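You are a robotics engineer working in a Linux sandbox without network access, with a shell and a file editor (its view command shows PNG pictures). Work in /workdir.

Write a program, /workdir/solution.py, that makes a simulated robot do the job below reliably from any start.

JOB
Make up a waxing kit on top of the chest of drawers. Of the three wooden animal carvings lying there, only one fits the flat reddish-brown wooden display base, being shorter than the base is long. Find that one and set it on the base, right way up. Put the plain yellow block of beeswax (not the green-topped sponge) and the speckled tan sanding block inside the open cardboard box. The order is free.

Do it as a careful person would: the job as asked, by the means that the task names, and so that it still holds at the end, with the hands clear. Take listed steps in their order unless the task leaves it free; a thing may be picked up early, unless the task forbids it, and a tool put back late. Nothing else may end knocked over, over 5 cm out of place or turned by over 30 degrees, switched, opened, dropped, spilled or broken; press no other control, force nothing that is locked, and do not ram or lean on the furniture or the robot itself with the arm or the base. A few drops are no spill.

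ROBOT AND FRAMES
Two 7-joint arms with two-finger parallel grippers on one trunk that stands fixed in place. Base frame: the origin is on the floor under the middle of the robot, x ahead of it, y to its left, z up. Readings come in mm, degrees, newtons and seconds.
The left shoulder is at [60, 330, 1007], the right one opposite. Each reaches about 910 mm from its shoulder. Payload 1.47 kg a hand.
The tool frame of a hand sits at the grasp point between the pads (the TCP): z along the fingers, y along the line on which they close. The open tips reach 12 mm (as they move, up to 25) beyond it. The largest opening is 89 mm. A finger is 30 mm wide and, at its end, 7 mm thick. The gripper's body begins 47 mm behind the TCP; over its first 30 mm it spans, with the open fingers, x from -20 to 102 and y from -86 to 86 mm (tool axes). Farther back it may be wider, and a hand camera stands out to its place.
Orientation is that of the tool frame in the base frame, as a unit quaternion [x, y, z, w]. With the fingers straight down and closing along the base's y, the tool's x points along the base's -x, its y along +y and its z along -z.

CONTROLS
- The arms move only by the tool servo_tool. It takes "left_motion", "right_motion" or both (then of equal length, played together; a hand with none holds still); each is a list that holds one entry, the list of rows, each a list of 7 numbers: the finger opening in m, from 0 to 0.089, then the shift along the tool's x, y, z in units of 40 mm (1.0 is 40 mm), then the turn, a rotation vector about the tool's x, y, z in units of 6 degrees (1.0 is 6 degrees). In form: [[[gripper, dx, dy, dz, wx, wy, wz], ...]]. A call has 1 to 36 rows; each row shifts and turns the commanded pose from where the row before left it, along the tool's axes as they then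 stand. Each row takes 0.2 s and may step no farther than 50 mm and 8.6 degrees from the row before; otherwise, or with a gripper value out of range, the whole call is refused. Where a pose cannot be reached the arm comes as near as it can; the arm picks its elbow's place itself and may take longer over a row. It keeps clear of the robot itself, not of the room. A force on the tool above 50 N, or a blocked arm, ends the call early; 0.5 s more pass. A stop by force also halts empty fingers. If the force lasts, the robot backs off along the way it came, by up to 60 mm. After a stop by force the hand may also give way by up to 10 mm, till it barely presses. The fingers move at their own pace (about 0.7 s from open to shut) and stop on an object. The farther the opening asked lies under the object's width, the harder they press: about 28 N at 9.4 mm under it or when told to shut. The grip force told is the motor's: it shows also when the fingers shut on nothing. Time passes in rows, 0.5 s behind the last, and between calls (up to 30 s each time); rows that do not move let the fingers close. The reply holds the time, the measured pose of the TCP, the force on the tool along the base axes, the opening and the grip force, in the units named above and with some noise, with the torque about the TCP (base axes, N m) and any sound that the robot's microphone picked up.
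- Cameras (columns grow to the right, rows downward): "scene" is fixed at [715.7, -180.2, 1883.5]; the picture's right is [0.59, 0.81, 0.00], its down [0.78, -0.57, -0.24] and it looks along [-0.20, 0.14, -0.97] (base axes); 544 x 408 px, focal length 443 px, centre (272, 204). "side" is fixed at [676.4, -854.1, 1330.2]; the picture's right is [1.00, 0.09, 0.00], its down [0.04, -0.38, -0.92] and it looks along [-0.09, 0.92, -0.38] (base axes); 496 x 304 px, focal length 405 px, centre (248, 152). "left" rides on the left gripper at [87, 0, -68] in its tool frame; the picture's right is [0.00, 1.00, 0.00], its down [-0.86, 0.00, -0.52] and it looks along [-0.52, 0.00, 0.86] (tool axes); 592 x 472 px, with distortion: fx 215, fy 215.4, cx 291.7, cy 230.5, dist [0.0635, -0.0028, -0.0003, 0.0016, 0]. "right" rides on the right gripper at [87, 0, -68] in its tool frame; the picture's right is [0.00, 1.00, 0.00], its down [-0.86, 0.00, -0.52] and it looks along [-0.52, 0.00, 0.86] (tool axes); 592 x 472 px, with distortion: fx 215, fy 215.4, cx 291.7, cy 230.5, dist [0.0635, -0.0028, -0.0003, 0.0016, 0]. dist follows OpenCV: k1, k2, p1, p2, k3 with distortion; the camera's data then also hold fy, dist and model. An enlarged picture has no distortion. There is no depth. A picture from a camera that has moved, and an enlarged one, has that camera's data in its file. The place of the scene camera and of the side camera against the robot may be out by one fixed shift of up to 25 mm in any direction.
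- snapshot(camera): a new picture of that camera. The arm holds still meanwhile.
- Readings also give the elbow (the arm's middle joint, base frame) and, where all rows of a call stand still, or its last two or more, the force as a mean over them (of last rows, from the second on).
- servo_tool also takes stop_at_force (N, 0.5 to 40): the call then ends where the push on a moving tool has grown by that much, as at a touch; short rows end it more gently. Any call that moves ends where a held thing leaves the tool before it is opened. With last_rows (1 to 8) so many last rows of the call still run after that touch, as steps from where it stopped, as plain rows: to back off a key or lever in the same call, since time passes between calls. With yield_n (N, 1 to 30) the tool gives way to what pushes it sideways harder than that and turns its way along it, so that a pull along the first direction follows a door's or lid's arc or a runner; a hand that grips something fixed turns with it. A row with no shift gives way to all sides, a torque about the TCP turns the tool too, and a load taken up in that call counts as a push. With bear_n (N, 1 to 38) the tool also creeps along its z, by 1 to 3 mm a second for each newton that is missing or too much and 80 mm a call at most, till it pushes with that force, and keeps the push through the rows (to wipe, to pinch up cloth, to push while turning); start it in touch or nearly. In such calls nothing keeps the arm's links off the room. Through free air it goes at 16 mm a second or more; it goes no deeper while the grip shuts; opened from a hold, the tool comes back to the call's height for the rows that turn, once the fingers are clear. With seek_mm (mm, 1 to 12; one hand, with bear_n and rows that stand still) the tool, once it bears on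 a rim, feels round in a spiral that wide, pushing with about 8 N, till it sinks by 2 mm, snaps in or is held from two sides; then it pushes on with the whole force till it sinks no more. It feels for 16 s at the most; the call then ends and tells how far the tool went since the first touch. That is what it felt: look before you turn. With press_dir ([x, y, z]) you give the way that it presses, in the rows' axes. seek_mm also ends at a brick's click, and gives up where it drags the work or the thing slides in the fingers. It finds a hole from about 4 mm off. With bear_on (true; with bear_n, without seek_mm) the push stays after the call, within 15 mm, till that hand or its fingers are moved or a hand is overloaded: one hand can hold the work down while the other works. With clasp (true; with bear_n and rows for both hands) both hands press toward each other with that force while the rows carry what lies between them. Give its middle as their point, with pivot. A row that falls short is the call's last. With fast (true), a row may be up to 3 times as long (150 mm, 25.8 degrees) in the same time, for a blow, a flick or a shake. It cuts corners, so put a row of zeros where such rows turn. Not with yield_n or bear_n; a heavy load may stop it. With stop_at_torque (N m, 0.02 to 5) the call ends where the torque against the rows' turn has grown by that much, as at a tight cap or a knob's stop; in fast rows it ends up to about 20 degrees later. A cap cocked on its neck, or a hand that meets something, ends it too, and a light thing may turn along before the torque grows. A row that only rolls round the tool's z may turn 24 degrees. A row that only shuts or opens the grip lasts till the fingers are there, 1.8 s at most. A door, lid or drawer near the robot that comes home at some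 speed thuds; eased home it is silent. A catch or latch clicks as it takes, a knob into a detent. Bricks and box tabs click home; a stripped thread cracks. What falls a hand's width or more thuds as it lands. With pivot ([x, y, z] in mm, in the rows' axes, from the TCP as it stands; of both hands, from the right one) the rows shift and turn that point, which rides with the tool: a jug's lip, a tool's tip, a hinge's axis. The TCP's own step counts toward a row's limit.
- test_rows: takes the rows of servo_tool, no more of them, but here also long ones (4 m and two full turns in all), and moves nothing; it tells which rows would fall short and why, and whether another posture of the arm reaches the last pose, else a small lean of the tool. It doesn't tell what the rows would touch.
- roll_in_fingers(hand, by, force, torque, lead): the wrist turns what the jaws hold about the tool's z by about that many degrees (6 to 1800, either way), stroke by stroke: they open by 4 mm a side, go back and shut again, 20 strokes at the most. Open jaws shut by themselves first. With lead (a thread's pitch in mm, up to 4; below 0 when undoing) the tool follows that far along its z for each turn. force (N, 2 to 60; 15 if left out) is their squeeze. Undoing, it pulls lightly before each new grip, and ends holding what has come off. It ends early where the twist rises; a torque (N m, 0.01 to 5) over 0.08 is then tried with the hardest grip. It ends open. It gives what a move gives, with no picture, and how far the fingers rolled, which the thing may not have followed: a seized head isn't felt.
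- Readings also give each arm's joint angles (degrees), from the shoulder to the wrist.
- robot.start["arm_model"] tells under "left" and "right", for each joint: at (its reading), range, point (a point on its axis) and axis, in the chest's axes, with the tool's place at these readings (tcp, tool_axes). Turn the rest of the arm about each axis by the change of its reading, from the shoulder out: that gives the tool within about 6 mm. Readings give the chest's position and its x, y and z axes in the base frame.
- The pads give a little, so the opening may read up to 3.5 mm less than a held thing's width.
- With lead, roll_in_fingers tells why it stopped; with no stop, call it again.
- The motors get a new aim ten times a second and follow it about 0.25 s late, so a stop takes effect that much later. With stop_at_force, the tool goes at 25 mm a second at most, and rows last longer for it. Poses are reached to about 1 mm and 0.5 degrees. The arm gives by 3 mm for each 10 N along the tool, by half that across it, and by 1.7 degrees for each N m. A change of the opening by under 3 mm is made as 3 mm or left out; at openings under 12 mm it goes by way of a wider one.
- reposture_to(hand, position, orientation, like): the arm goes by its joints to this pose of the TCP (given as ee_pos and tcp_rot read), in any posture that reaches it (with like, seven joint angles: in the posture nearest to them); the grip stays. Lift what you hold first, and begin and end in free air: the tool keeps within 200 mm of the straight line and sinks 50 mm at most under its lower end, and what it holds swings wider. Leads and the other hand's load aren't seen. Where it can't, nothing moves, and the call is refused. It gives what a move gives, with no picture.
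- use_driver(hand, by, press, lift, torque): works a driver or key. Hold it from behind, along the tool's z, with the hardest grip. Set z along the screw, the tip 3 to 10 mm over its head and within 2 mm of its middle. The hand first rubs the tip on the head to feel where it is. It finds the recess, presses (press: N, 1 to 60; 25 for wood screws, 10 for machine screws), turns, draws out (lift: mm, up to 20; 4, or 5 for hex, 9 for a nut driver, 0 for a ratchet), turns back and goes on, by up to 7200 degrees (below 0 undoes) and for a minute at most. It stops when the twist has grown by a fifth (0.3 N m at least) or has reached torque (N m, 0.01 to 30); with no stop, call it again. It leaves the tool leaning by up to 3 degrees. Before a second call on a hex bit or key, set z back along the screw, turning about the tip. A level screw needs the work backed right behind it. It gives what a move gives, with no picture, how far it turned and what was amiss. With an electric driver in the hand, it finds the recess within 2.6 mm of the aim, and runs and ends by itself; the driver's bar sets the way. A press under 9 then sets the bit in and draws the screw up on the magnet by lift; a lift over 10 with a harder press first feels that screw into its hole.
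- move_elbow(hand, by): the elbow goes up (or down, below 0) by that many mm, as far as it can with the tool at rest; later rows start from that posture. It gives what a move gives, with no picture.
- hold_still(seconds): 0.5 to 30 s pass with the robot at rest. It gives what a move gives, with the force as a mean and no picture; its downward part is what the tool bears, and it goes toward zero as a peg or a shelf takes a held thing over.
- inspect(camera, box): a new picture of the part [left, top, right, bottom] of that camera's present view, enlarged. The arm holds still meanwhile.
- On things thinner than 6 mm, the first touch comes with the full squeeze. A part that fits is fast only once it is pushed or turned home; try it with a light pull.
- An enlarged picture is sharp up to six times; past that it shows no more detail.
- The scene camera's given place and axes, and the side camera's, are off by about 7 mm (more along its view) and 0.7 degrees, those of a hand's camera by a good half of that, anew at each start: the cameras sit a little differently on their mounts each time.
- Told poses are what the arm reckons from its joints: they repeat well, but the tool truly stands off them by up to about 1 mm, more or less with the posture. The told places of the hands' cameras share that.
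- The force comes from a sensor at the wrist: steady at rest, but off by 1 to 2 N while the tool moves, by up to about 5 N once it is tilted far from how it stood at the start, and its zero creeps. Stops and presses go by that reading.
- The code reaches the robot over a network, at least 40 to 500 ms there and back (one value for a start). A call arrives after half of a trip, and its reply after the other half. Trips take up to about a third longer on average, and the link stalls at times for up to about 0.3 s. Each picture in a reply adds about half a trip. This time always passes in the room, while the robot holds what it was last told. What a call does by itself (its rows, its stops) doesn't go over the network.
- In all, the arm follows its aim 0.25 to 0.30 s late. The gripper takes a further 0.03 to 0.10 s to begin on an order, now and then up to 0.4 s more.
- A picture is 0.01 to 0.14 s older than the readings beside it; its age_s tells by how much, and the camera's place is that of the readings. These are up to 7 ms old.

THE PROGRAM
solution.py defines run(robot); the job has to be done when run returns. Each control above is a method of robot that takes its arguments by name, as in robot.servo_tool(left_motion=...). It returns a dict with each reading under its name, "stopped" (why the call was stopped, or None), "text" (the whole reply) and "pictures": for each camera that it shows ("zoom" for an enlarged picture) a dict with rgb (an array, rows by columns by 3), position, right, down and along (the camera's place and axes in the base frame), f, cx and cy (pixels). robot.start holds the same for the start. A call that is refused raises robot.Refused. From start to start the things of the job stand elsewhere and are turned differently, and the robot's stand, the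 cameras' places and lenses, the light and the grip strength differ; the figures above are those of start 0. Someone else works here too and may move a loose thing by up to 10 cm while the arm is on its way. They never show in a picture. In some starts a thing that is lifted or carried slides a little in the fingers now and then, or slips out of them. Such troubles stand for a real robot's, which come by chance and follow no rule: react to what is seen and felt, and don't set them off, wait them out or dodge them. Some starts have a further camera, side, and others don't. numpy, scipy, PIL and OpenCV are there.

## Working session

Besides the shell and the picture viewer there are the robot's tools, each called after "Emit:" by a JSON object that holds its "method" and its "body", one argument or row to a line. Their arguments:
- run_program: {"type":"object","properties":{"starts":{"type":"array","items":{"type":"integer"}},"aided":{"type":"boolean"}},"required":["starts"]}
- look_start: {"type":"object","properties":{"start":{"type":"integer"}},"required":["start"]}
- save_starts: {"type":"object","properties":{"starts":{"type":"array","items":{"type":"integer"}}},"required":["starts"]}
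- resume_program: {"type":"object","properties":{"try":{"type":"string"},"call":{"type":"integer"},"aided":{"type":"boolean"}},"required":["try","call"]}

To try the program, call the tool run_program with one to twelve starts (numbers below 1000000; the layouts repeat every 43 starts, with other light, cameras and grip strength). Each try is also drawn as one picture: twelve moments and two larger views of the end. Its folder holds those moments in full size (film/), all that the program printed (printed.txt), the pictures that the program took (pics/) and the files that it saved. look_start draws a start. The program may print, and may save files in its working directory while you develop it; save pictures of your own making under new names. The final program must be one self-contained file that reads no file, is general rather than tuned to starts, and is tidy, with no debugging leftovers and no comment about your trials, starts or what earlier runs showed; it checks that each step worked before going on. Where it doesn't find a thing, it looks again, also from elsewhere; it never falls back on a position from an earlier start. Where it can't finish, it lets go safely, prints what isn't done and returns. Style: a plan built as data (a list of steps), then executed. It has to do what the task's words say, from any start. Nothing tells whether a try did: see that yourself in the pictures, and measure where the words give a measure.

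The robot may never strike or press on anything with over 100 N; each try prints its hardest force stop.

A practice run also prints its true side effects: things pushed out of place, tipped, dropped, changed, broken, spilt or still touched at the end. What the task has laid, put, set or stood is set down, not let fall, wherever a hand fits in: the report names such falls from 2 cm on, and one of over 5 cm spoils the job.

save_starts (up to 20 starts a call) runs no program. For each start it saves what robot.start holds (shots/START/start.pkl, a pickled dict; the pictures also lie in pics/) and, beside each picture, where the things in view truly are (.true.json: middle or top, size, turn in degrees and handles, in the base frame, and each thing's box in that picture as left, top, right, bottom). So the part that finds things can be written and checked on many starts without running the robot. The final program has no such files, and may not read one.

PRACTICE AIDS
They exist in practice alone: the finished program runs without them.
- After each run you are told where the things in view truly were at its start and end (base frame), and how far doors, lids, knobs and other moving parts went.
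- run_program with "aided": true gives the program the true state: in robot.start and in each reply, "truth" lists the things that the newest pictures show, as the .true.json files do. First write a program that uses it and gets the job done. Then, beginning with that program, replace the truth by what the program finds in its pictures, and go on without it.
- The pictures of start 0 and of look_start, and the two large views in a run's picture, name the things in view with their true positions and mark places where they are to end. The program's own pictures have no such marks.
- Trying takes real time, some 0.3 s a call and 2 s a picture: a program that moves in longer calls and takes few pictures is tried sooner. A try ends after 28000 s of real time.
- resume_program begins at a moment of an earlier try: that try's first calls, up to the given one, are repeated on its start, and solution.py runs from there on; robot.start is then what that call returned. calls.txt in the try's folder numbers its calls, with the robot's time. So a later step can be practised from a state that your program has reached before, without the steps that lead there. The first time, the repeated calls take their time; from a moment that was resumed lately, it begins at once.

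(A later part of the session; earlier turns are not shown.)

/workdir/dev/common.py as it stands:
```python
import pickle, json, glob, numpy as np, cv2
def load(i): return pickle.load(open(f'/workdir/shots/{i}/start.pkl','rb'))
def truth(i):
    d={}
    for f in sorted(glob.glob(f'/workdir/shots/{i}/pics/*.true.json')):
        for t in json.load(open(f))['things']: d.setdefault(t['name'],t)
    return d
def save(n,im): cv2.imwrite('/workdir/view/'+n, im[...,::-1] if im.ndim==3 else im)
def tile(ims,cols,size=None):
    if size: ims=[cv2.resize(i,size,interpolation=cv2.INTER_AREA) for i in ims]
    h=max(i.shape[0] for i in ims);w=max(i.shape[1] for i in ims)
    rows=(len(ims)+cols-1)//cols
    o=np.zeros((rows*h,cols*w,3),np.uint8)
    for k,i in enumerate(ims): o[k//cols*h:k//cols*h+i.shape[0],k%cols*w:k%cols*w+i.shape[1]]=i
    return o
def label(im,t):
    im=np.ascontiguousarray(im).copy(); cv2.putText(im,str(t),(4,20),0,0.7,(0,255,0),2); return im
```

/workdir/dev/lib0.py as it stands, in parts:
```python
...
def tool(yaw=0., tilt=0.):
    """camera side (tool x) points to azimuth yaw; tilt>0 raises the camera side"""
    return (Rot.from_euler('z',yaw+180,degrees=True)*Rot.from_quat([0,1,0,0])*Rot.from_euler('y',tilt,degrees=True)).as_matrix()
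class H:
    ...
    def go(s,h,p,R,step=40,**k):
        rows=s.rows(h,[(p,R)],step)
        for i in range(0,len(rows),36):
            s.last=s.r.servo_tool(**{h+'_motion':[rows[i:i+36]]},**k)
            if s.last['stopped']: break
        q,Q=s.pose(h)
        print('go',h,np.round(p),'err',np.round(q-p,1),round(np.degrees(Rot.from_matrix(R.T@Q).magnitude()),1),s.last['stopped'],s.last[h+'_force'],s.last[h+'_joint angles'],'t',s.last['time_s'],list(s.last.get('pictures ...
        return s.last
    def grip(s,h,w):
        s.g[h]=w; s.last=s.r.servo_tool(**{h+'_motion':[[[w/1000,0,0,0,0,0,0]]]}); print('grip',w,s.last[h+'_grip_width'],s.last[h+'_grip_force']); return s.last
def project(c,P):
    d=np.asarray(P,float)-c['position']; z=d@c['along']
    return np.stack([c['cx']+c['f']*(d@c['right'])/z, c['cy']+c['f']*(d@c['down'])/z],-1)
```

View /workdir/view/g.png

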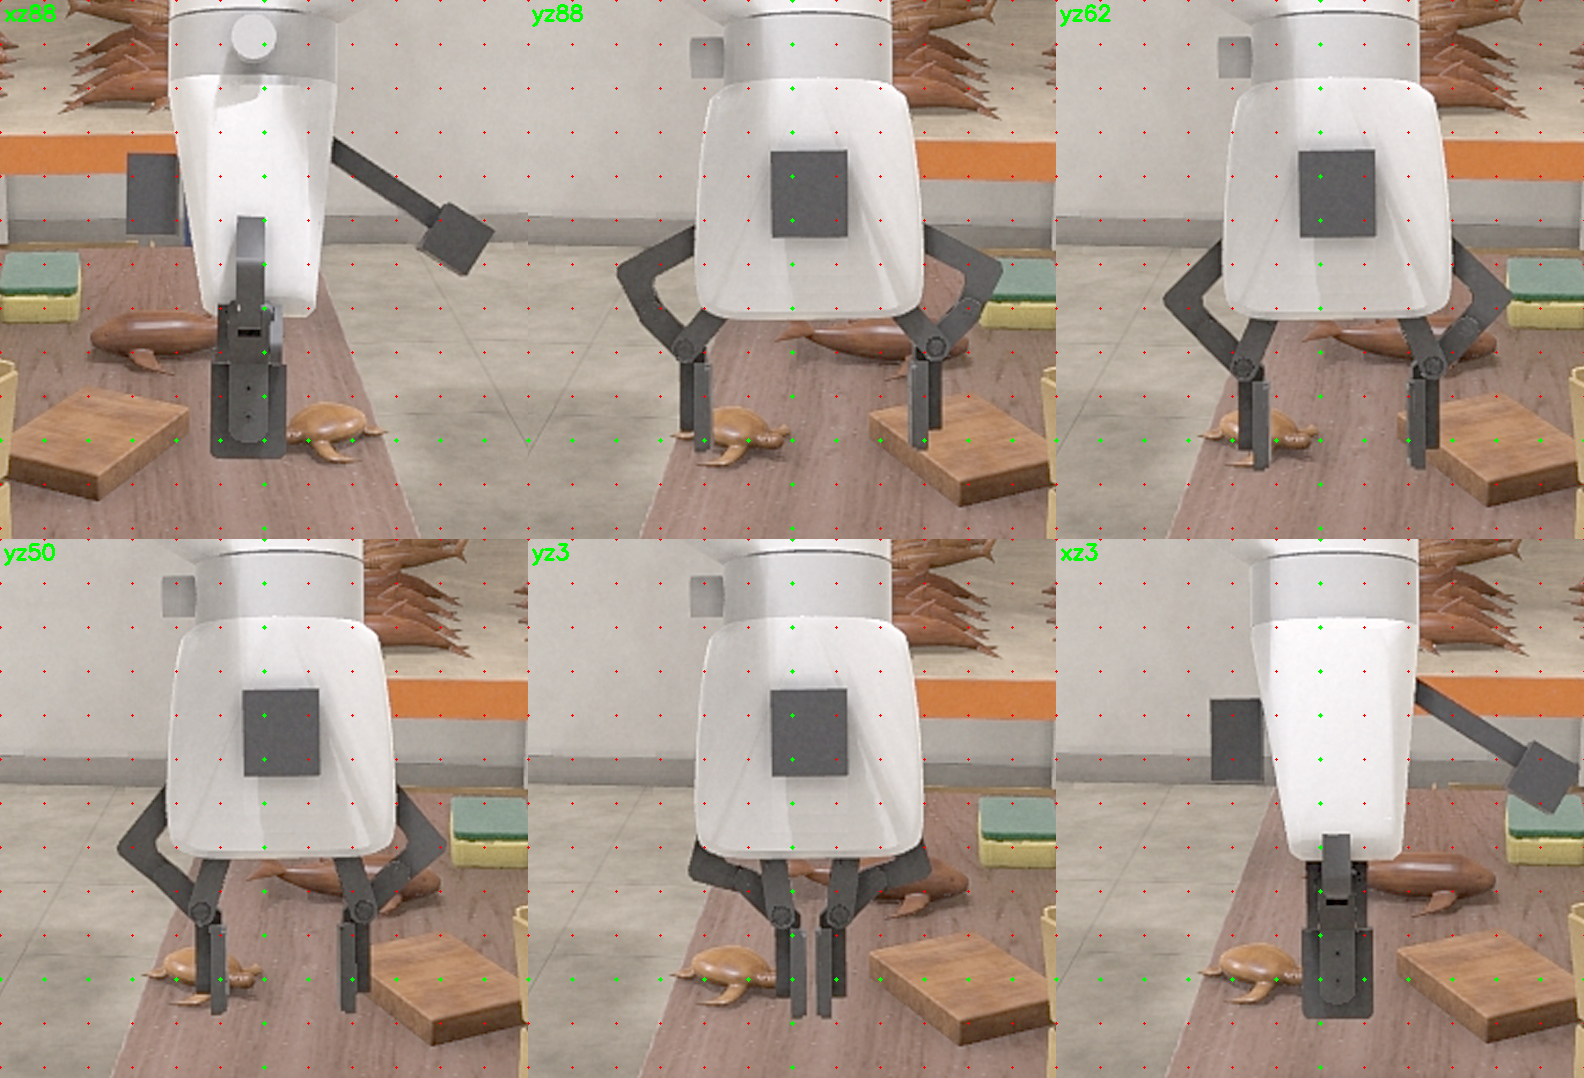

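View /workdir/runs/005_start0/film.png

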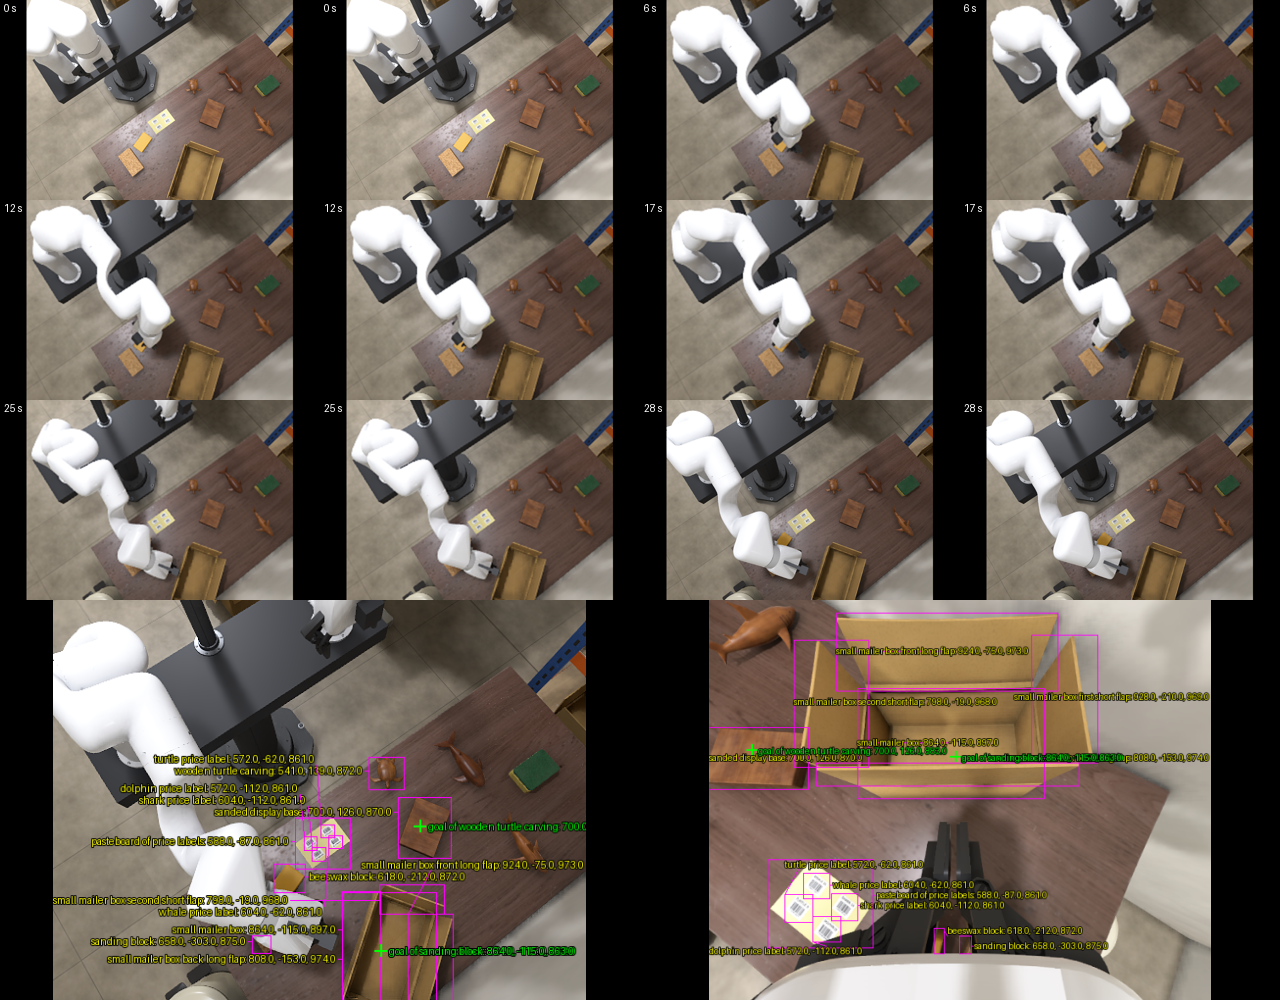

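```bash
cd /workdir/dev; cat > kin0.py <<'E'
class Kin:
    def __init__(s,start,h):
        m=start['arm_model'][h]; s.c=np.array(start['chest position']); 
        s.at=np.array(m['at']); s.pt=np.array(m['point'])+s.c; s.ax=np.array(m['axis']); s.ax/=np.linalg.norm(s.ax,axis=1)[:,None]
        s.tcp=np.array(m['tcp'])+s.c; s.R=Rot.from_matrix(np.array(m['tool_axes']).T).as_matrix(); s.rng=np.array(m['range']); s.sg=s.ax[0,2]
    def fk(s,q):
        Rs=Rot.from_rotvec(s.ax*np.radians(q-s.at)[:,None]).as_matrix()
        R=np.eye(3);t=np.zeros(3);P=[];A=[]
        for i in range(7):
            P.append(R@s.pt[i]+t);A.append(R@s.ax[i]); t=t+R@(s.pt[i]-Rs[i]@s.pt[i]); R=R@Rs[i]
        return R@s.tcp+t,R@s.R,np.array(P),np.array(A)
    def ik(s,p,R):
        d=p-200*R[:,2]-s.pt[0]; az=np.degrees(np.arctan2(d[1],d[0]))
        rel=(np.degrees(np.arctan2(R[1,0],R[0,0]))-az+180)%360-180
        q0=np.array([s.sg*az,30,0,100,0,60,-s.sg*rel]); q=q0.copy()
        for it in range(80):
            x,Q,P,A=s.fk(q); e=np.r_[p-x,200*Rot.from_matrix(R@Q.T).as_rotvec()]
            J=np.r_[np.cross(A,x-P).T,200*A.T]; Ji=J.T@np.linalg.inv(J@J.T+np.eye(6)*50)
            b=np.radians(q0-q)*[0,0,.3,0,.1,0,0]*(it<60)
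            dq=np.degrees(Ji@e+b-Ji@J@b); q=np.clip(q+dq*min(1,15/max(abs(dq).max(),1e-9)),s.rng[:,0]+3,s.rng[:,1]-3)
        return q,np.linalg.norm(e)
def repo(h,hand,p,R):
    p=np.array(p,float);q,e=Kin(h.r.start,hand).ik(p,R)
    h.last=h.r.reposture_to(hand=hand,position=p.tolist(),orientation=Rot.from_matrix(R).as_quat().tolist(),like=q.tolist())
    print('repo',np.round(q),round(e,1),h.last[hand+'_joint angles'],h.last[hand+'_ee_pos'],h.last['time_s'],h.last['stopped'])
E
cat > e3.py <<'E'
import pickle
def run(robot):
    h=H(robot); out=[]
    def pic(hand,P=None,w=100):
        r=robot.snapshot(camera=hand); c=r['pictures'][hand]; out.append((hand,r[hand+'_ee_pos'],r[hand+'_tcp_rot'],c))
        if P is not None:
            u,v=project(c,P); r=robot.inspect(camera=hand,box=[int(u-w),int(v-w*.8),int(u+w),int(v+w*.8)]); out.append((hand,r[hand+'_ee_pos'],r[hand+'_tcp_rot'],r['pictures']['zoom']))
    repo(h,'left',[500,150,1000],tool(-10,31)); pic('left',[541,139,872],60)
    repo(h,'left',[400,450,1200],tool(0,0))
    repo(h,'right',[740,-150,1100],tool(15,40)); pic('right',[854,-121,930],130)
    # pinch the second short flap
    u=np.array([np.cos(np.radians(124)),np.sin(np.radians(124)),0]); v=np.array([u[1],-u[0],0]); c=np.array([854,-121,0.]); Z=np.array([0,0,1.])
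    up=Z*np.cos(np.radians(12))+u*np.sin(np.radians(12)); a=np.radians(42)
    z=-up*np.cos(a)+v*np.sin(a); x=up*np.sin(a)+v*np.cos(a); R=np.stack([x,np.cross(z,x),z],1)
    g=c+u*110+Z*937+up*52-v*12
    h.g['right']=30
    h.go('right',g+up*70,R); pic('right')
    h.go('right',g,R,stop_at_force=8); pic('right')
    h.grip('right',0); print(robot.hold_still(seconds=1)['right_force'])
    h.go('right',g+[-30,0,0],R,step=10)
    h.go('right',g+[-60,0,0],R,step=10)
    Q=Rot.from_euler('z',-25,degrees=True).as_matrix(); c2=c+[-70,0,0]
    h.go('right',c2+Q@(g-c),Q@R,step=10); pic('right')
    h.grip('right',25)
    h.go('right',c2+Q@(g-c+up*80),Q@R)
    repo(h,'right',[760,-130,1080],tool(9,31)); pic('right',[784,-121,930],150)
    repo(h,'right',[720,-170,1080],tool(70,25)); pic('right')
    pickle.dump(out,open('views.pkl','wb'))
E
cat lib0.py kin0.py e3.py > ../solution.py
```

```text
(no output)
```

Emit:
{"method": "run_program", "body": {
  "starts": [0],
  "aided": true
}}

```text
start 0: the program crashed; ended at 5 s after 2 calls; force stops 0; side effects: none; picture: runs/006_start0/film.png
truly, at the start (base frame, mm): wooden turtle carving middle [541.0, 139.0, 872.0], turned -35.0 degrees; sanded display base middle [700.0, 126.0, 870.0], turned 31.0 degrees; beeswax block middle [618.0, -212.0, 872.0], turned -72.0 degrees; small mailer box top [854.0, -121.0, 863.0], turned 124.0 degrees; sanding block middle [658.0, -303.0, 875.0], turned 2.0 degrees; dolphin price label middle [572.0, -112.0, 861.0], turned -90.0 degrees; turtle price label middle [572.0, -62.0, 861.0], turned -90.0 degrees; pasteboard of price labels middle [588.0, -87.0, 861.0], turned 0.0 degrees; shark price label middle [604.0, -112.0, 861.0], turned -90.0 degrees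; whale price label middle [604.0, -62.0, 861.0], turned -90.0 degrees
truly, at the end (base frame, mm): wooden turtle carving middle [541.0, 139.0, 872.0], turned -35.0 degrees; sanded display base middle [700.0, 126.0, 870.0], turned 31.0 degrees; beeswax block middle [618.0, -212.0, 872.0], turned -72.0 degrees; small mailer box top [854.0, -121.0, 863.0], turned 124.0 degrees; sanding block middle [658.0, -303.0, 875.0], turned 2.0 degrees; wooden stock whale carving middle [630.0, 303.0, 879.0], turned 0.0 degrees; turtle price label middle [572.0, -62.0, 861.0], turned -90.0 degrees; whale price label middle [604.0, -62.0, 861.0], turned -90.0 degrees; pasteboard of price labels middle [588.0, -87.0, 861.0], turned 0.0 degrees; dolphin price label middle [572.0, -112.0, 861.0], turned -90.0 degrees; shark price label middle [604.0, -112.0, 861.0], turned -90.0 degrees; top chest drawer middle [677.0, 80.0, 730.0], slid to 0.0 (shut 0.0, open 393.0); small mailer box second short flap middle [789.0, -24.0, 968.0], turned to 102.0 degrees (shut 0.0, open 110.0); dish sponge middle [748.0, 423.0, 876.0]; wooden reef shark carving middle [863.0, 283.0, 890.0], turned 0.0 degrees; small mailer box back long flap middle [796.0, -160.0, 973.0], turned to 100.0 degrees (shut 0.0, open 110.0)
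truly, parts that move: top chest drawer slides from 0 (shut) to 393 (open) mm: 0 at the start, 0 to 0 on the way, 0 at the end; small mailer box second short flap turns from 0 (shut) to 110 (open) degrees: 102 at the start, 102 to 102 on the way, 102 at the end; small mailer box back long flap turns from 0 (shut) to 110 (open) degrees: 100 at the start, 100 to 100 on the way, 100 at the end
repo [ 21. -18.   3. 142. -14.  27.  24.] 0.0 [19.4, -18.3, 4.2, 142.0, -12.5, 26.6, 23.3] [499.6, 150.1, 1000.2] 4.2 None
Traceback (most recent call last):
  File "solution.py", line 64, in run
    repo(h,'left',[500,150,1000],tool(-10,31)); pic('left',[541,139,872],60)
                                                ~~~^^^^^^^^^^^^^^^^^^^^^^^^^
  File "solution.py", line 61, in pic
    r=robot.snapshot(camera=hand); c=r['pictures'][hand]; out.append((hand,r[hand+'_ee_pos'],r[hand+'_tcp_rot'],c))
                                                                           ~^^^^^^^^^^^^^^^^
KeyError: 'left_ee_pos'
```

```bash
cd /workdir/dev; sed -i "s/r\[hand+'_ee_pos'\],r\[hand+'_tcp_rot'\]/h.last[hand+'_ee_pos'],h.last[hand+'_tcp_rot']/g" e3.py; sed -i 's/q0=np.array(\[s.sg\*az,30,0,100/q0=np.array([s.sg*az,30,0,80/' kin0.py; cat lib0.py kin0.py e3.py > ../solution.py
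```

```text
(no output)
```

Emit:
{"method": "run_program", "body": {
  "starts": [0],
  "aided": true
}}

```text
start 0: the program ran to its end; ended at 34 s after 24 calls; force stops 0; side effects: mailer was pushed out of place; picture: runs/007_start0/film.png
truly, at the start (base frame, mm): wooden turtle carving middle [541.0, 139.0, 872.0], turned -35.0 degrees; sanded display base middle [700.0, 126.0, 870.0], turned 31.0 degrees; beeswax block middle [618.0, -212.0, 872.0], turned -72.0 degrees; small mailer box top [854.0, -121.0, 863.0], turned 124.0 degrees; sanding block middle [658.0, -303.0, 875.0], turned 2.0 degrees; dolphin price label middle [572.0, -112.0, 861.0], turned -90.0 degrees; turtle price label middle [572.0, -62.0, 861.0], turned -90.0 degrees; pasteboard of price labels middle [588.0, -87.0, 861.0], turned 0.0 degrees; shark price label middle [604.0, -112.0, 861.0], turned -90.0 degrees; whale price label middle [604.0, -62.0, 861.0], turned -90.0 degrees
truly, at the end (base frame, mm): wooden turtle carving middle [541.0, 139.0, 872.0], turned -35.0 degrees; sanded display base middle [700.0, 126.0, 870.0], turned 31.0 degrees; beeswax block middle [618.0, -212.0, 872.0], turned -72.0 degrees; small mailer box top [785.0, -122.0, 863.0], turned 99.0 degrees; sanding block middle [658.0, -303.0, 875.0], turned 2.0 degrees; small mailer box back long flap middle [715.0, -133.0, 973.0], turned to 100.0 degrees (shut 0.0, open 110.0); small mailer box first short flap middle [802.0, -235.0, 969.0], turned to 98.1 degrees (shut 0.0, open 110.0); small mailer box front long flap middle [856.0, -111.0, 973.0], turned to 104.1 degrees (shut 0.0, open 110.0); small mailer box second short flap middle [767.0, -7.0, 968.0], turned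 to 101.5 degrees (shut 0.0, open 110.0); small mailer box middle [785.0, -122.0, 897.0], turned 99.0 degrees; shark price label middle [604.0, -112.0, 861.0], turned -90.0 degrees; pasteboard of price labels middle [588.0, -87.0, 861.0], turned 0.0 degrees; whale price label middle [604.0, -62.0, 861.0], turned -90.0 degrees; dolphin price label middle [572.0, -112.0, 861.0], turned -90.0 degrees; turtle price label middle [572.0, -62.0, 861.0], turned -90.0 degrees; wooden stock whale carving middle [630.0, 303.0, 879.0], turned 0.0 degrees
truly, parts that move: top chest drawer slides from 0 (shut) to 393 (open) mm: 0 at the start, 0 to 0 on the way, 0 at the end; small mailer box second short flap turns from 0 (shut) to 110 (open) degrees: 102 at the start, 101.5 to 102 on the way, 101.5 at the end; small mailer box back long flap turns from 0 (shut) to 110 (open) degrees: 100 at the start, 100 to 100 on the way, 100 at the end; small mailer box front long flap turns from 0 (shut) to 110 (open) degrees: 104 at the start, 104 to 104.1 on the way, 104.1 at the end; small mailer box first short flap turns from 0 (shut) to 110 (open) degrees: 98 at the start, 98 to 98.1 on the way, 98.1 at the end
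repo [ 21. -18.   3. 142. -14.  27.  24.] 0.0 [19.1, -18.1, 4.5, 141.9, -12.9, 26.6, 23.6] [500.2, 150.2, 999.5] 4.2 None
repo [-19. -17.  -0.  96.   0. 101. -19.] 0.0 [-19.8, -17.1, 0.3, 95.5, 0.1, 101.5, -19.4] [399.6, 450.0, 1200.8] 7.5 None
repo [15. 17.  0. 91.  0. 32. -0.] 0.0 [17.4, 17.2, -3.0, 90.7, 2.0, 32.2, -1.6] [739.9, -150.5, 1100.0] 11.2 None
go right [ 768.  -15. 1056.] err [0.1 1.  0.1] 0.2 None [0.3, -0.3, -0.2] [21.6, 32.8, 3.7, 76.6, -8.8, 27.7, -8.2] t 13.6 []
go right [776. -28. 988.] err [ 0.5 -0.7  0.1] 0.4 None [0.2, -0.4, 0.2] [19.9, 36.3, 3.6, 82.6, -9.3, 17.7, -9.3] t 17.5 []
grip 0 3.1 25.3
[0.4, -0.5, 0.1]
go right [746. -28. 988.] err [-0.2  0.3  0.6] 0.3 None [0.2, -0.4, -0.2] [21.9, 30.6, 2.0, 91.4, -10.2, 14.7, -6.3] t 22.5 []
go right [716. -28. 988.] err [0.1 0.4 0.2] 0.3 None [0.1, -0.1, 0.0] [24.2, 25.6, 0.2, 99.1, -11.8, 12.4, -3.6] t 23.9 []
go right [753.  -4. 988.] err [-0.6  0.6  0.3] 0.5 None [-0.9, -0.2, 2.4] [45.3, 38.6, -22.8, 78.7, -20.4, 29.5, 32.6] t 25.6 []
grip 25 24.8 0.0
go right [ 751.   13. 1066.] err [-0.1  0.7 -0.1] 0.3 None [0.1, -0.3, -0.1] [44.1, 37.6, -20.0, 66.9, -17.4, 42.1, 27.5] t 28.9 []
repo [18. 28. -1. 72. -5. 49. 10.] 0.0 [17.5, 28.5, -0.6, 72.0, -5.4, 49.0, 10.7] [759.3, -129.0, 1080.1] 30.4 None
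repo [  4.  34.   4.  57.  20.  78. -65.] 0.0 [3.0, 34.2, 5.6, 57.2, 19.4, 77.4, -65.2] [719.7, -170.4, 1079.2] 33.5 None
```

```bash
cd /workdir/dev; python3 -c "
from common import *
o=pickle.load(open('/workdir/runs/007_start0/views.pkl','rb'))
print(len(o)); 
for x in o: print(x[3]['rgb'].shape,x[3]['f'],x[3]['cx'],x[3]['cy'])
save('g.png',tile([x[3]['rgb'] for k,x in enumerate(o) if k!=4],3))
"
```

```text
10
(472, 592, 3) 215.0 291.7 230.5
(476, 592, 3) 1066.4 280.1 255.1
(472, 592, 3) 215.0 291.7 230.5
(476, 592, 3) 501.2 296.0 323.7
(472, 592, 3) 215.0 291.7 230.5
(472, 592, 3) 215.0 291.7 230.5
(472, 592, 3) 215.0 291.7 230.5
(472, 592, 3) 215.0 291.7 230.5
(476, 592, 3) 435.5 307.5 217.7
(472, 592, 3) 215.0 291.7 230.5
```

View /workdir/view/g.png

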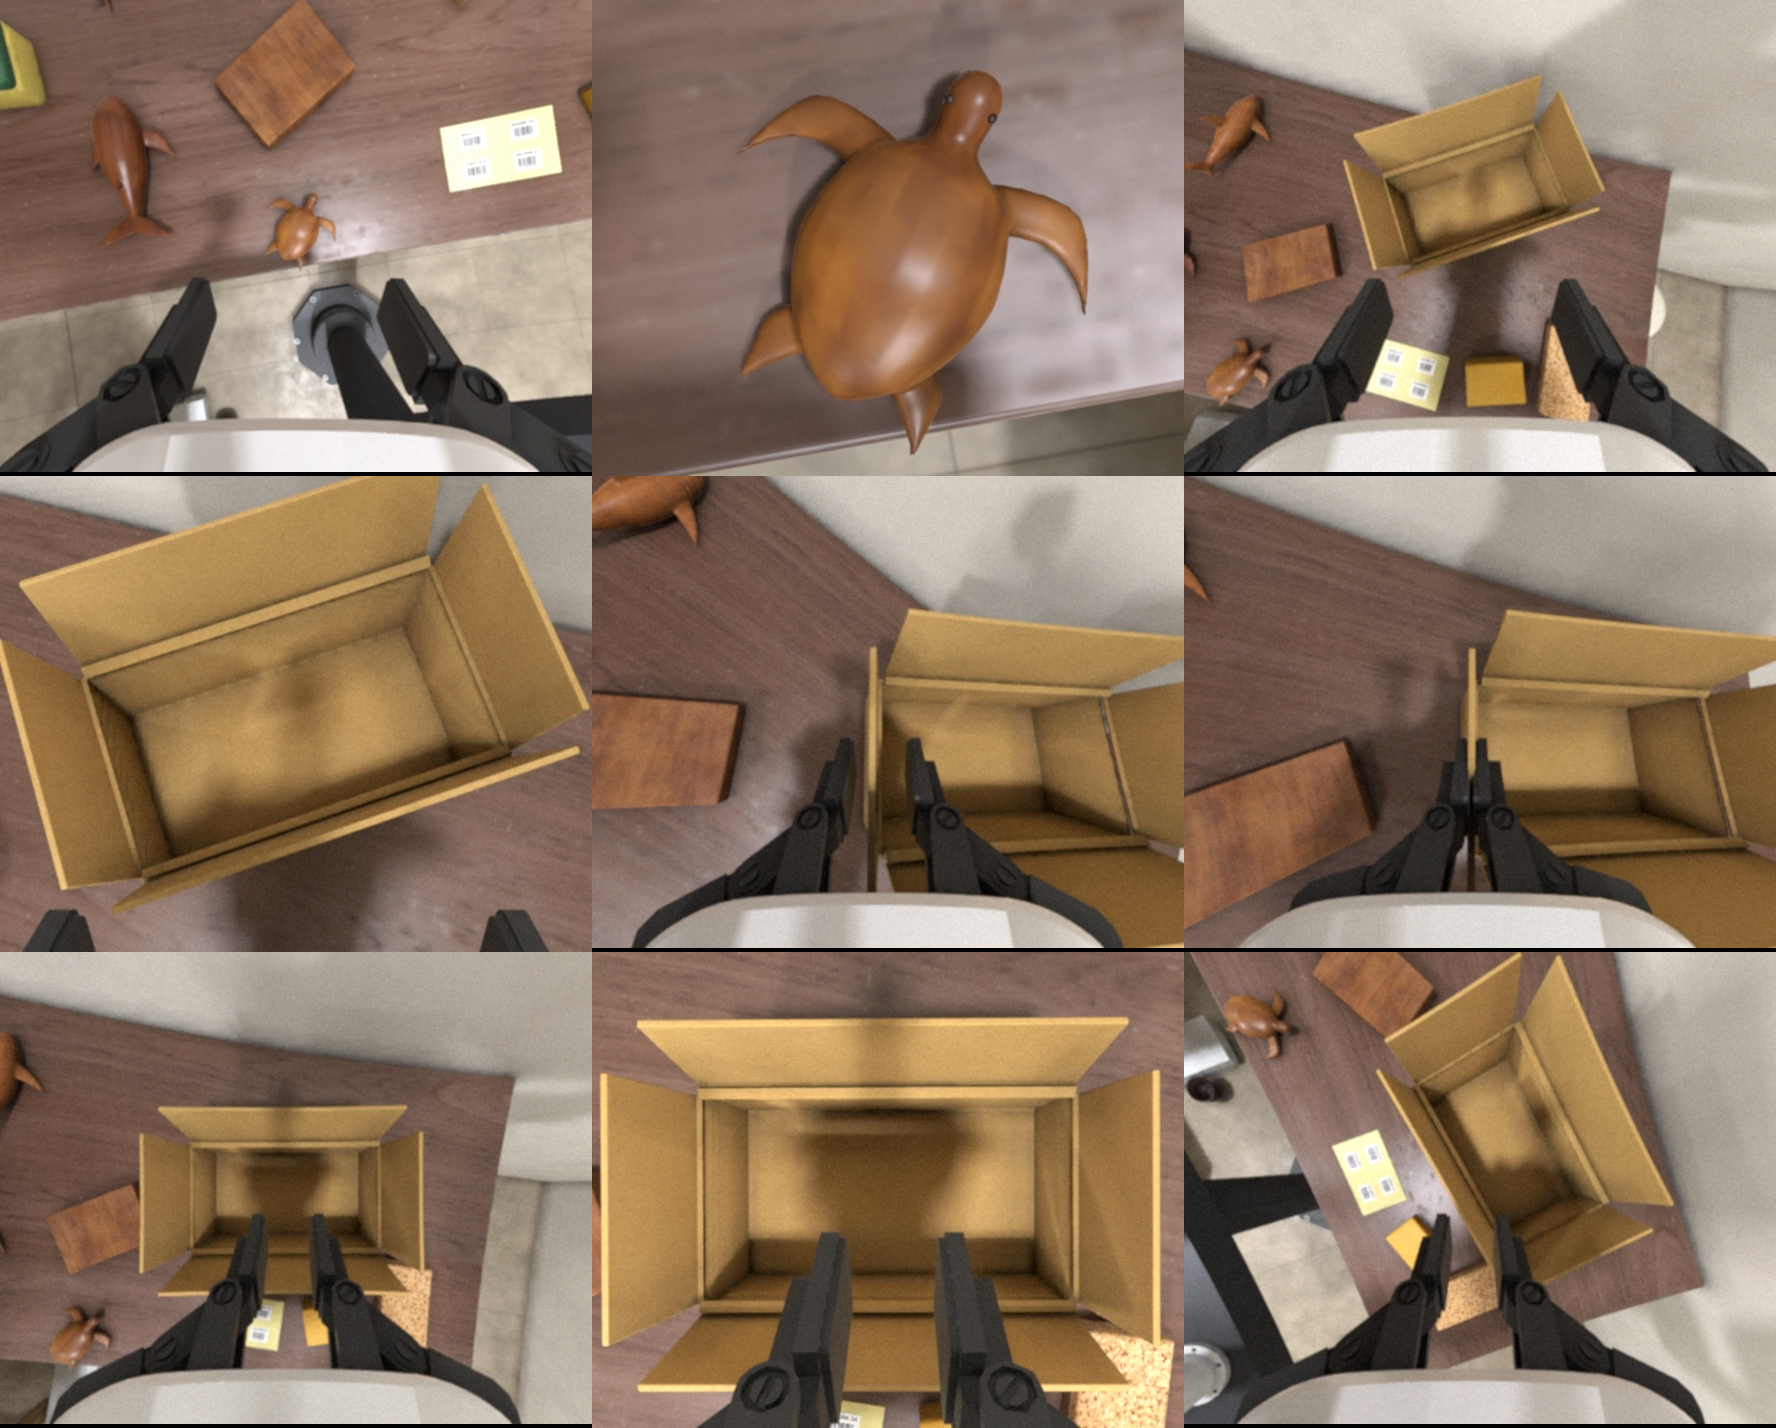

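```bash
cd /workdir/dev; cat > f.py <<'E'
from common import *
ims=[load(i)['pictures'][c]['rgb'] for i in range(60) for c in('left','right')]
m=np.median(np.array(ims),0).astype(np.uint8)
def proj(P):
    d=np.asarray(P,float)-[85.8,0,-66.7]
    x=d[...,1]; y=d@[-.856,0,-.517]; z=d@[-.517,0,.856]; x=x/z;y=y/z;r=x*x+y*y;k=1+.0635*r-.0028*r*r
    return np.stack([291.7+215*(x*k+2*-.0003*x*y+.0016*(r+2*x*x)),230.5+215.4*(y*k-.0003*(r+2*y*y)+2*.0016*x*y)],-1)
from scipy.spatial.transform import Rotation as Rot
for i in range(4):
    s=load(i)
    for c in('left','right'):
        R=Rot.from_quat(s[c+'_tcp_rot']).as_matrix();p=s['pictures'][c]
        print(np.round(R.T@(p['position']-s[c+'_ee_pos']),1),np.round(R.T@p['along'],3),s[c+'_grip_width'])
def crop(im):
    o=cv2.resize((255*(im[260:472,90:290]/255.)**.5).astype(np.uint8),None,fx=3,fy=3,interpolation=cv2.INTER_CUBIC); return o
a=[crop(x) for x in [m,ims[0],ims[5],ims[8],ims[41],ims[64]]]
for P in [[15,-44.4,12],[15,-51.4,12],[-15,-44.4,12],[-15,-44.4,-25],[15,-44.4,-25],[15,-51.4,-25]]:
    u,v=proj(np.array(P)-[1.2,0,-1.3])
    for o in a: cv2.circle(o,(int((u+.5-90)*3),int((v+.5-260)*3)),2,(255,0,0),-1)
save('g.png',tile(a,3))
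E
python3 f.py
```

```text
[ 85.8   0.3 -66.7] [-0.517 -0.     0.856] 88.8
[ 86.8   0.  -68.1] [-0.516 -0.001  0.856] 88.8
[ 87.   -0.8 -66.8] [-0.518  0.     0.856] 88.8
[ 86.7   0.3 -68.2] [-0.517  0.001  0.856] 88.8
[ 86.2  -1.  -66.7] [-0.517 -0.     0.856] 88.7
[ 86.8   0.5 -68.2] [-0.518  0.     0.856] 88.7
[ 86.    0.4 -67.1] [-0.516 -0.     0.856] 88.7
[ 86.6  -0.1 -68.5] [-0.517 -0.001  0.856] 88.7
```

View /workdir/view/g.png

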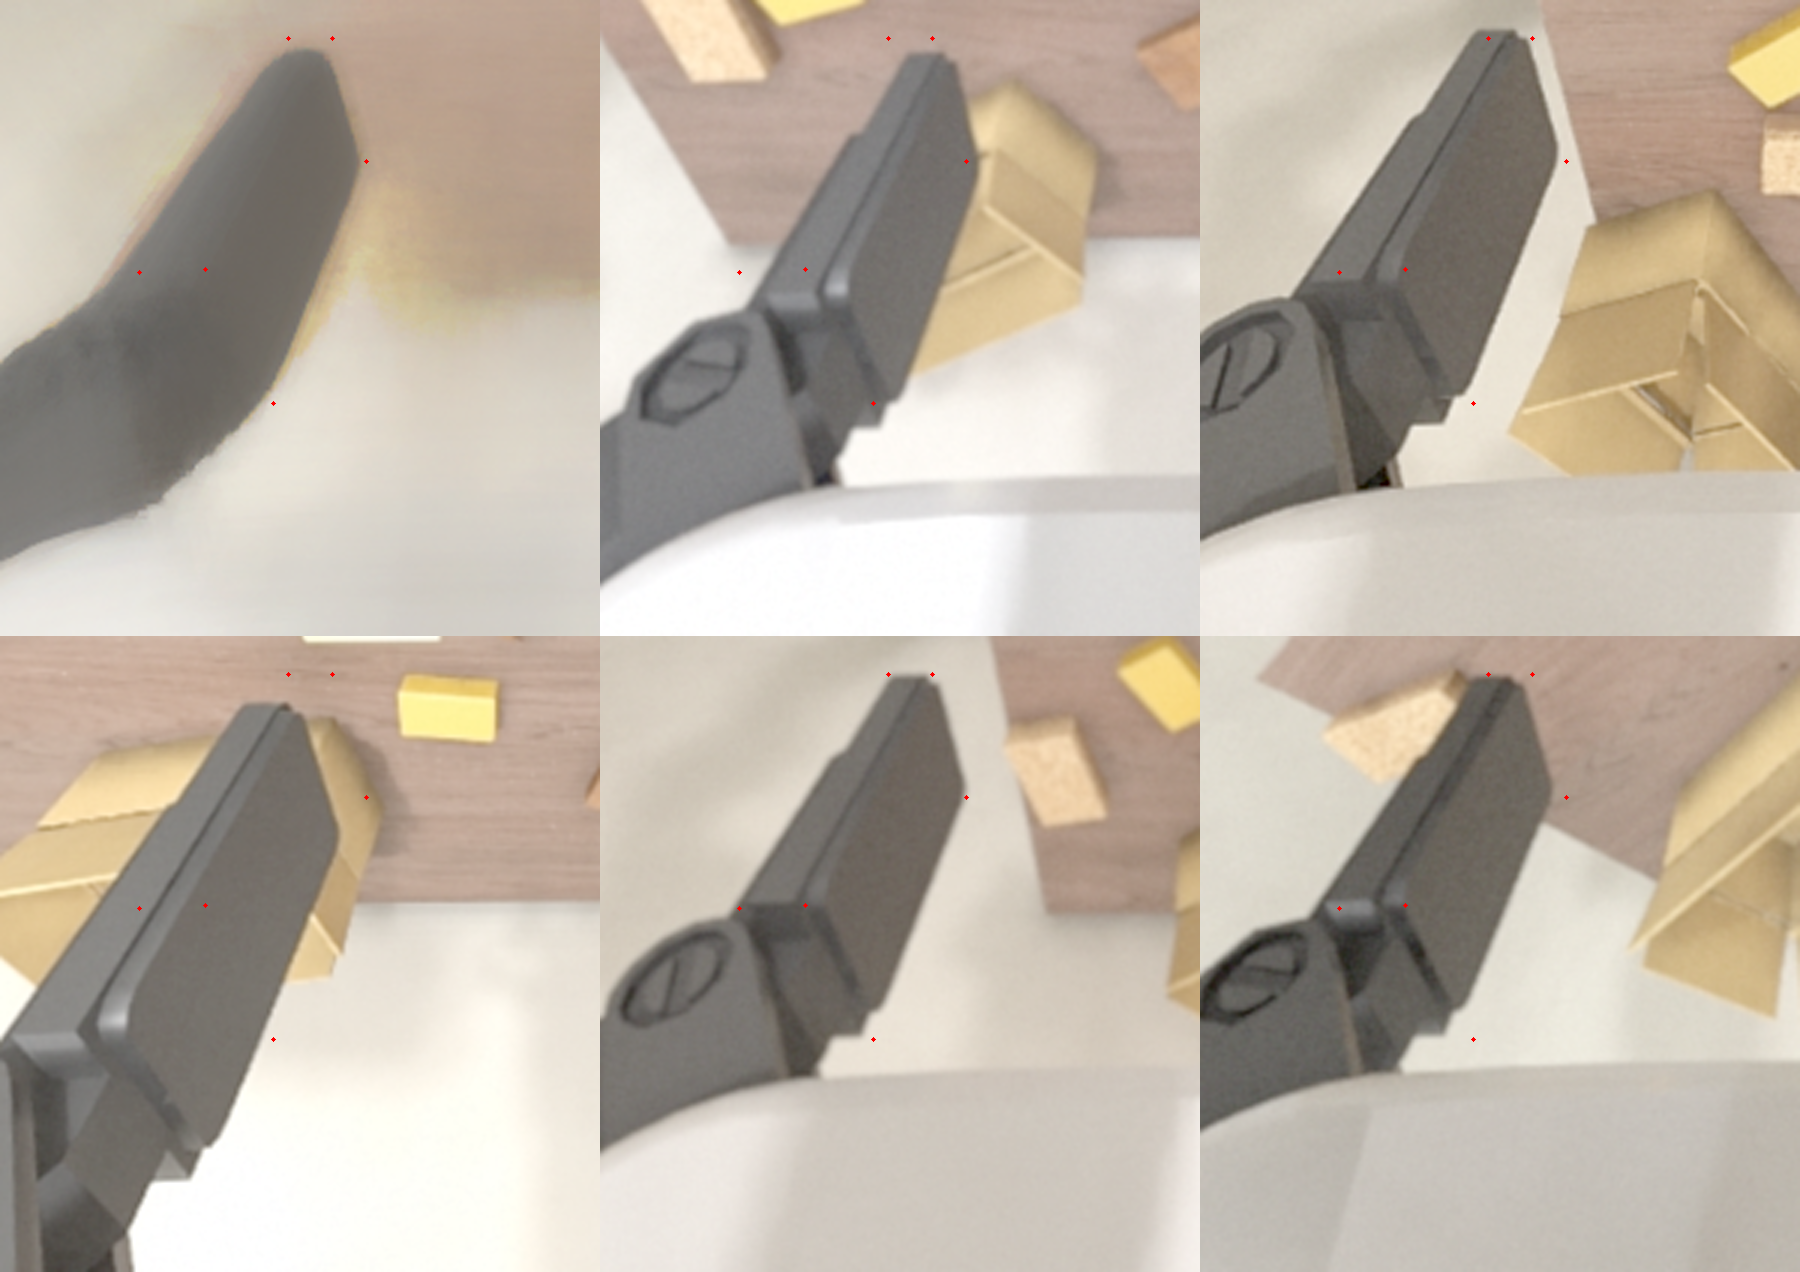

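```bash
cd /workdir/dev; cat > c.py <<'E'
from common import *
from lib0 import project
from scipy.spatial.transform import Rotation as Rot
o=pickle.load(open('/workdir/runs/007_start0/views.pkl','rb'))
for hand,p,q,c in o:
    if 'dist' in c:
        R=Rot.from_quat(q).as_matrix(); print(hand,np.round(R.T@(c['position']-p),1),np.round(R.T@c['along'],4))
def rect(c,z,x0=300,x1=1100,y0=-550,y1=750,res=2.5):
    X,Y=np.meshgrid(np.arange(x1,x0,-res),np.arange(y1,y0,-res),indexing='ij')
    m=project(c,np.stack([X,Y,0*X+z],-1)).astype(np.float32)
    return cv2.remap(c['rgb'],m[...,0]-.5,m[...,1]-.5,cv2.INTER_LINEAR),X,Y
ims=[]
for i in [0,4,20,22,31,32,41,47]:
    c=load(i)['pictures']['scene']; im,X,Y=rect(c,860)
    r=np.hypot(X,Y);a=np.degrees(np.arctan2(Y,X)); z=(r>560)&(r<900)&(a>-25)&(a<45)&(im.sum(2)>0)
    f=cv2.GaussianBlur(im.astype(np.float32),(0,0),.8)+4
    ref=np.median(f[z],0); print(i,ref)
    L=np.log(f/ref); rg=L[...,0]-L[...,1]; gb=L[...,1]-L[...,2]
    g=lambda v,a,b: np.dstack([np.clip((v-a)/(b-a)*255,0,255).astype(np.uint8)]*3)
    ims+=[label(im,i),g(rg,-.4,.4),g(gb,-.2,.8)]
save('g.png',tile(ims,6,(330,203)))
E
python3 c.py
```

```text
left [ 86.7   0.  -66.9] [-5.157e-01 -5.000e-04  8.568e-01]
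right [ 86.9   0.  -68.4] [-5.165e-01  1.000e-04  8.563e-01]
right [ 86.5   0.5 -68.2] [-5.157e-01 -2.000e-04  8.568e-01]
right [ 86.5   0.3 -67.7] [-0.5195  0.      0.8545]
right [ 87.1   0.7 -68.2] [-0.5173 -0.0026  0.8558]
right [ 87.2   2.2 -68. ] [-5.168e-01 -6.000e-04  8.561e-01]
right [ 87.2   0.2 -69.1] [-5.168e-01 -6.000e-04  8.561e-01]
0 [134.27211  101.93543   84.549446]
4 [130.3551  110.05149  93.04874]
20 [101.06782   73.107895  55.680187]
22 [131.67303  97.16063  75.03038]
31 [199.67456 146.33943 111.3015 ]
32 [98.732834 85.2948   71.51422 ]
41 [117.84752   98.832886  83.05795 ]
47 [91.088104 71.89235  57.45669 ]
```

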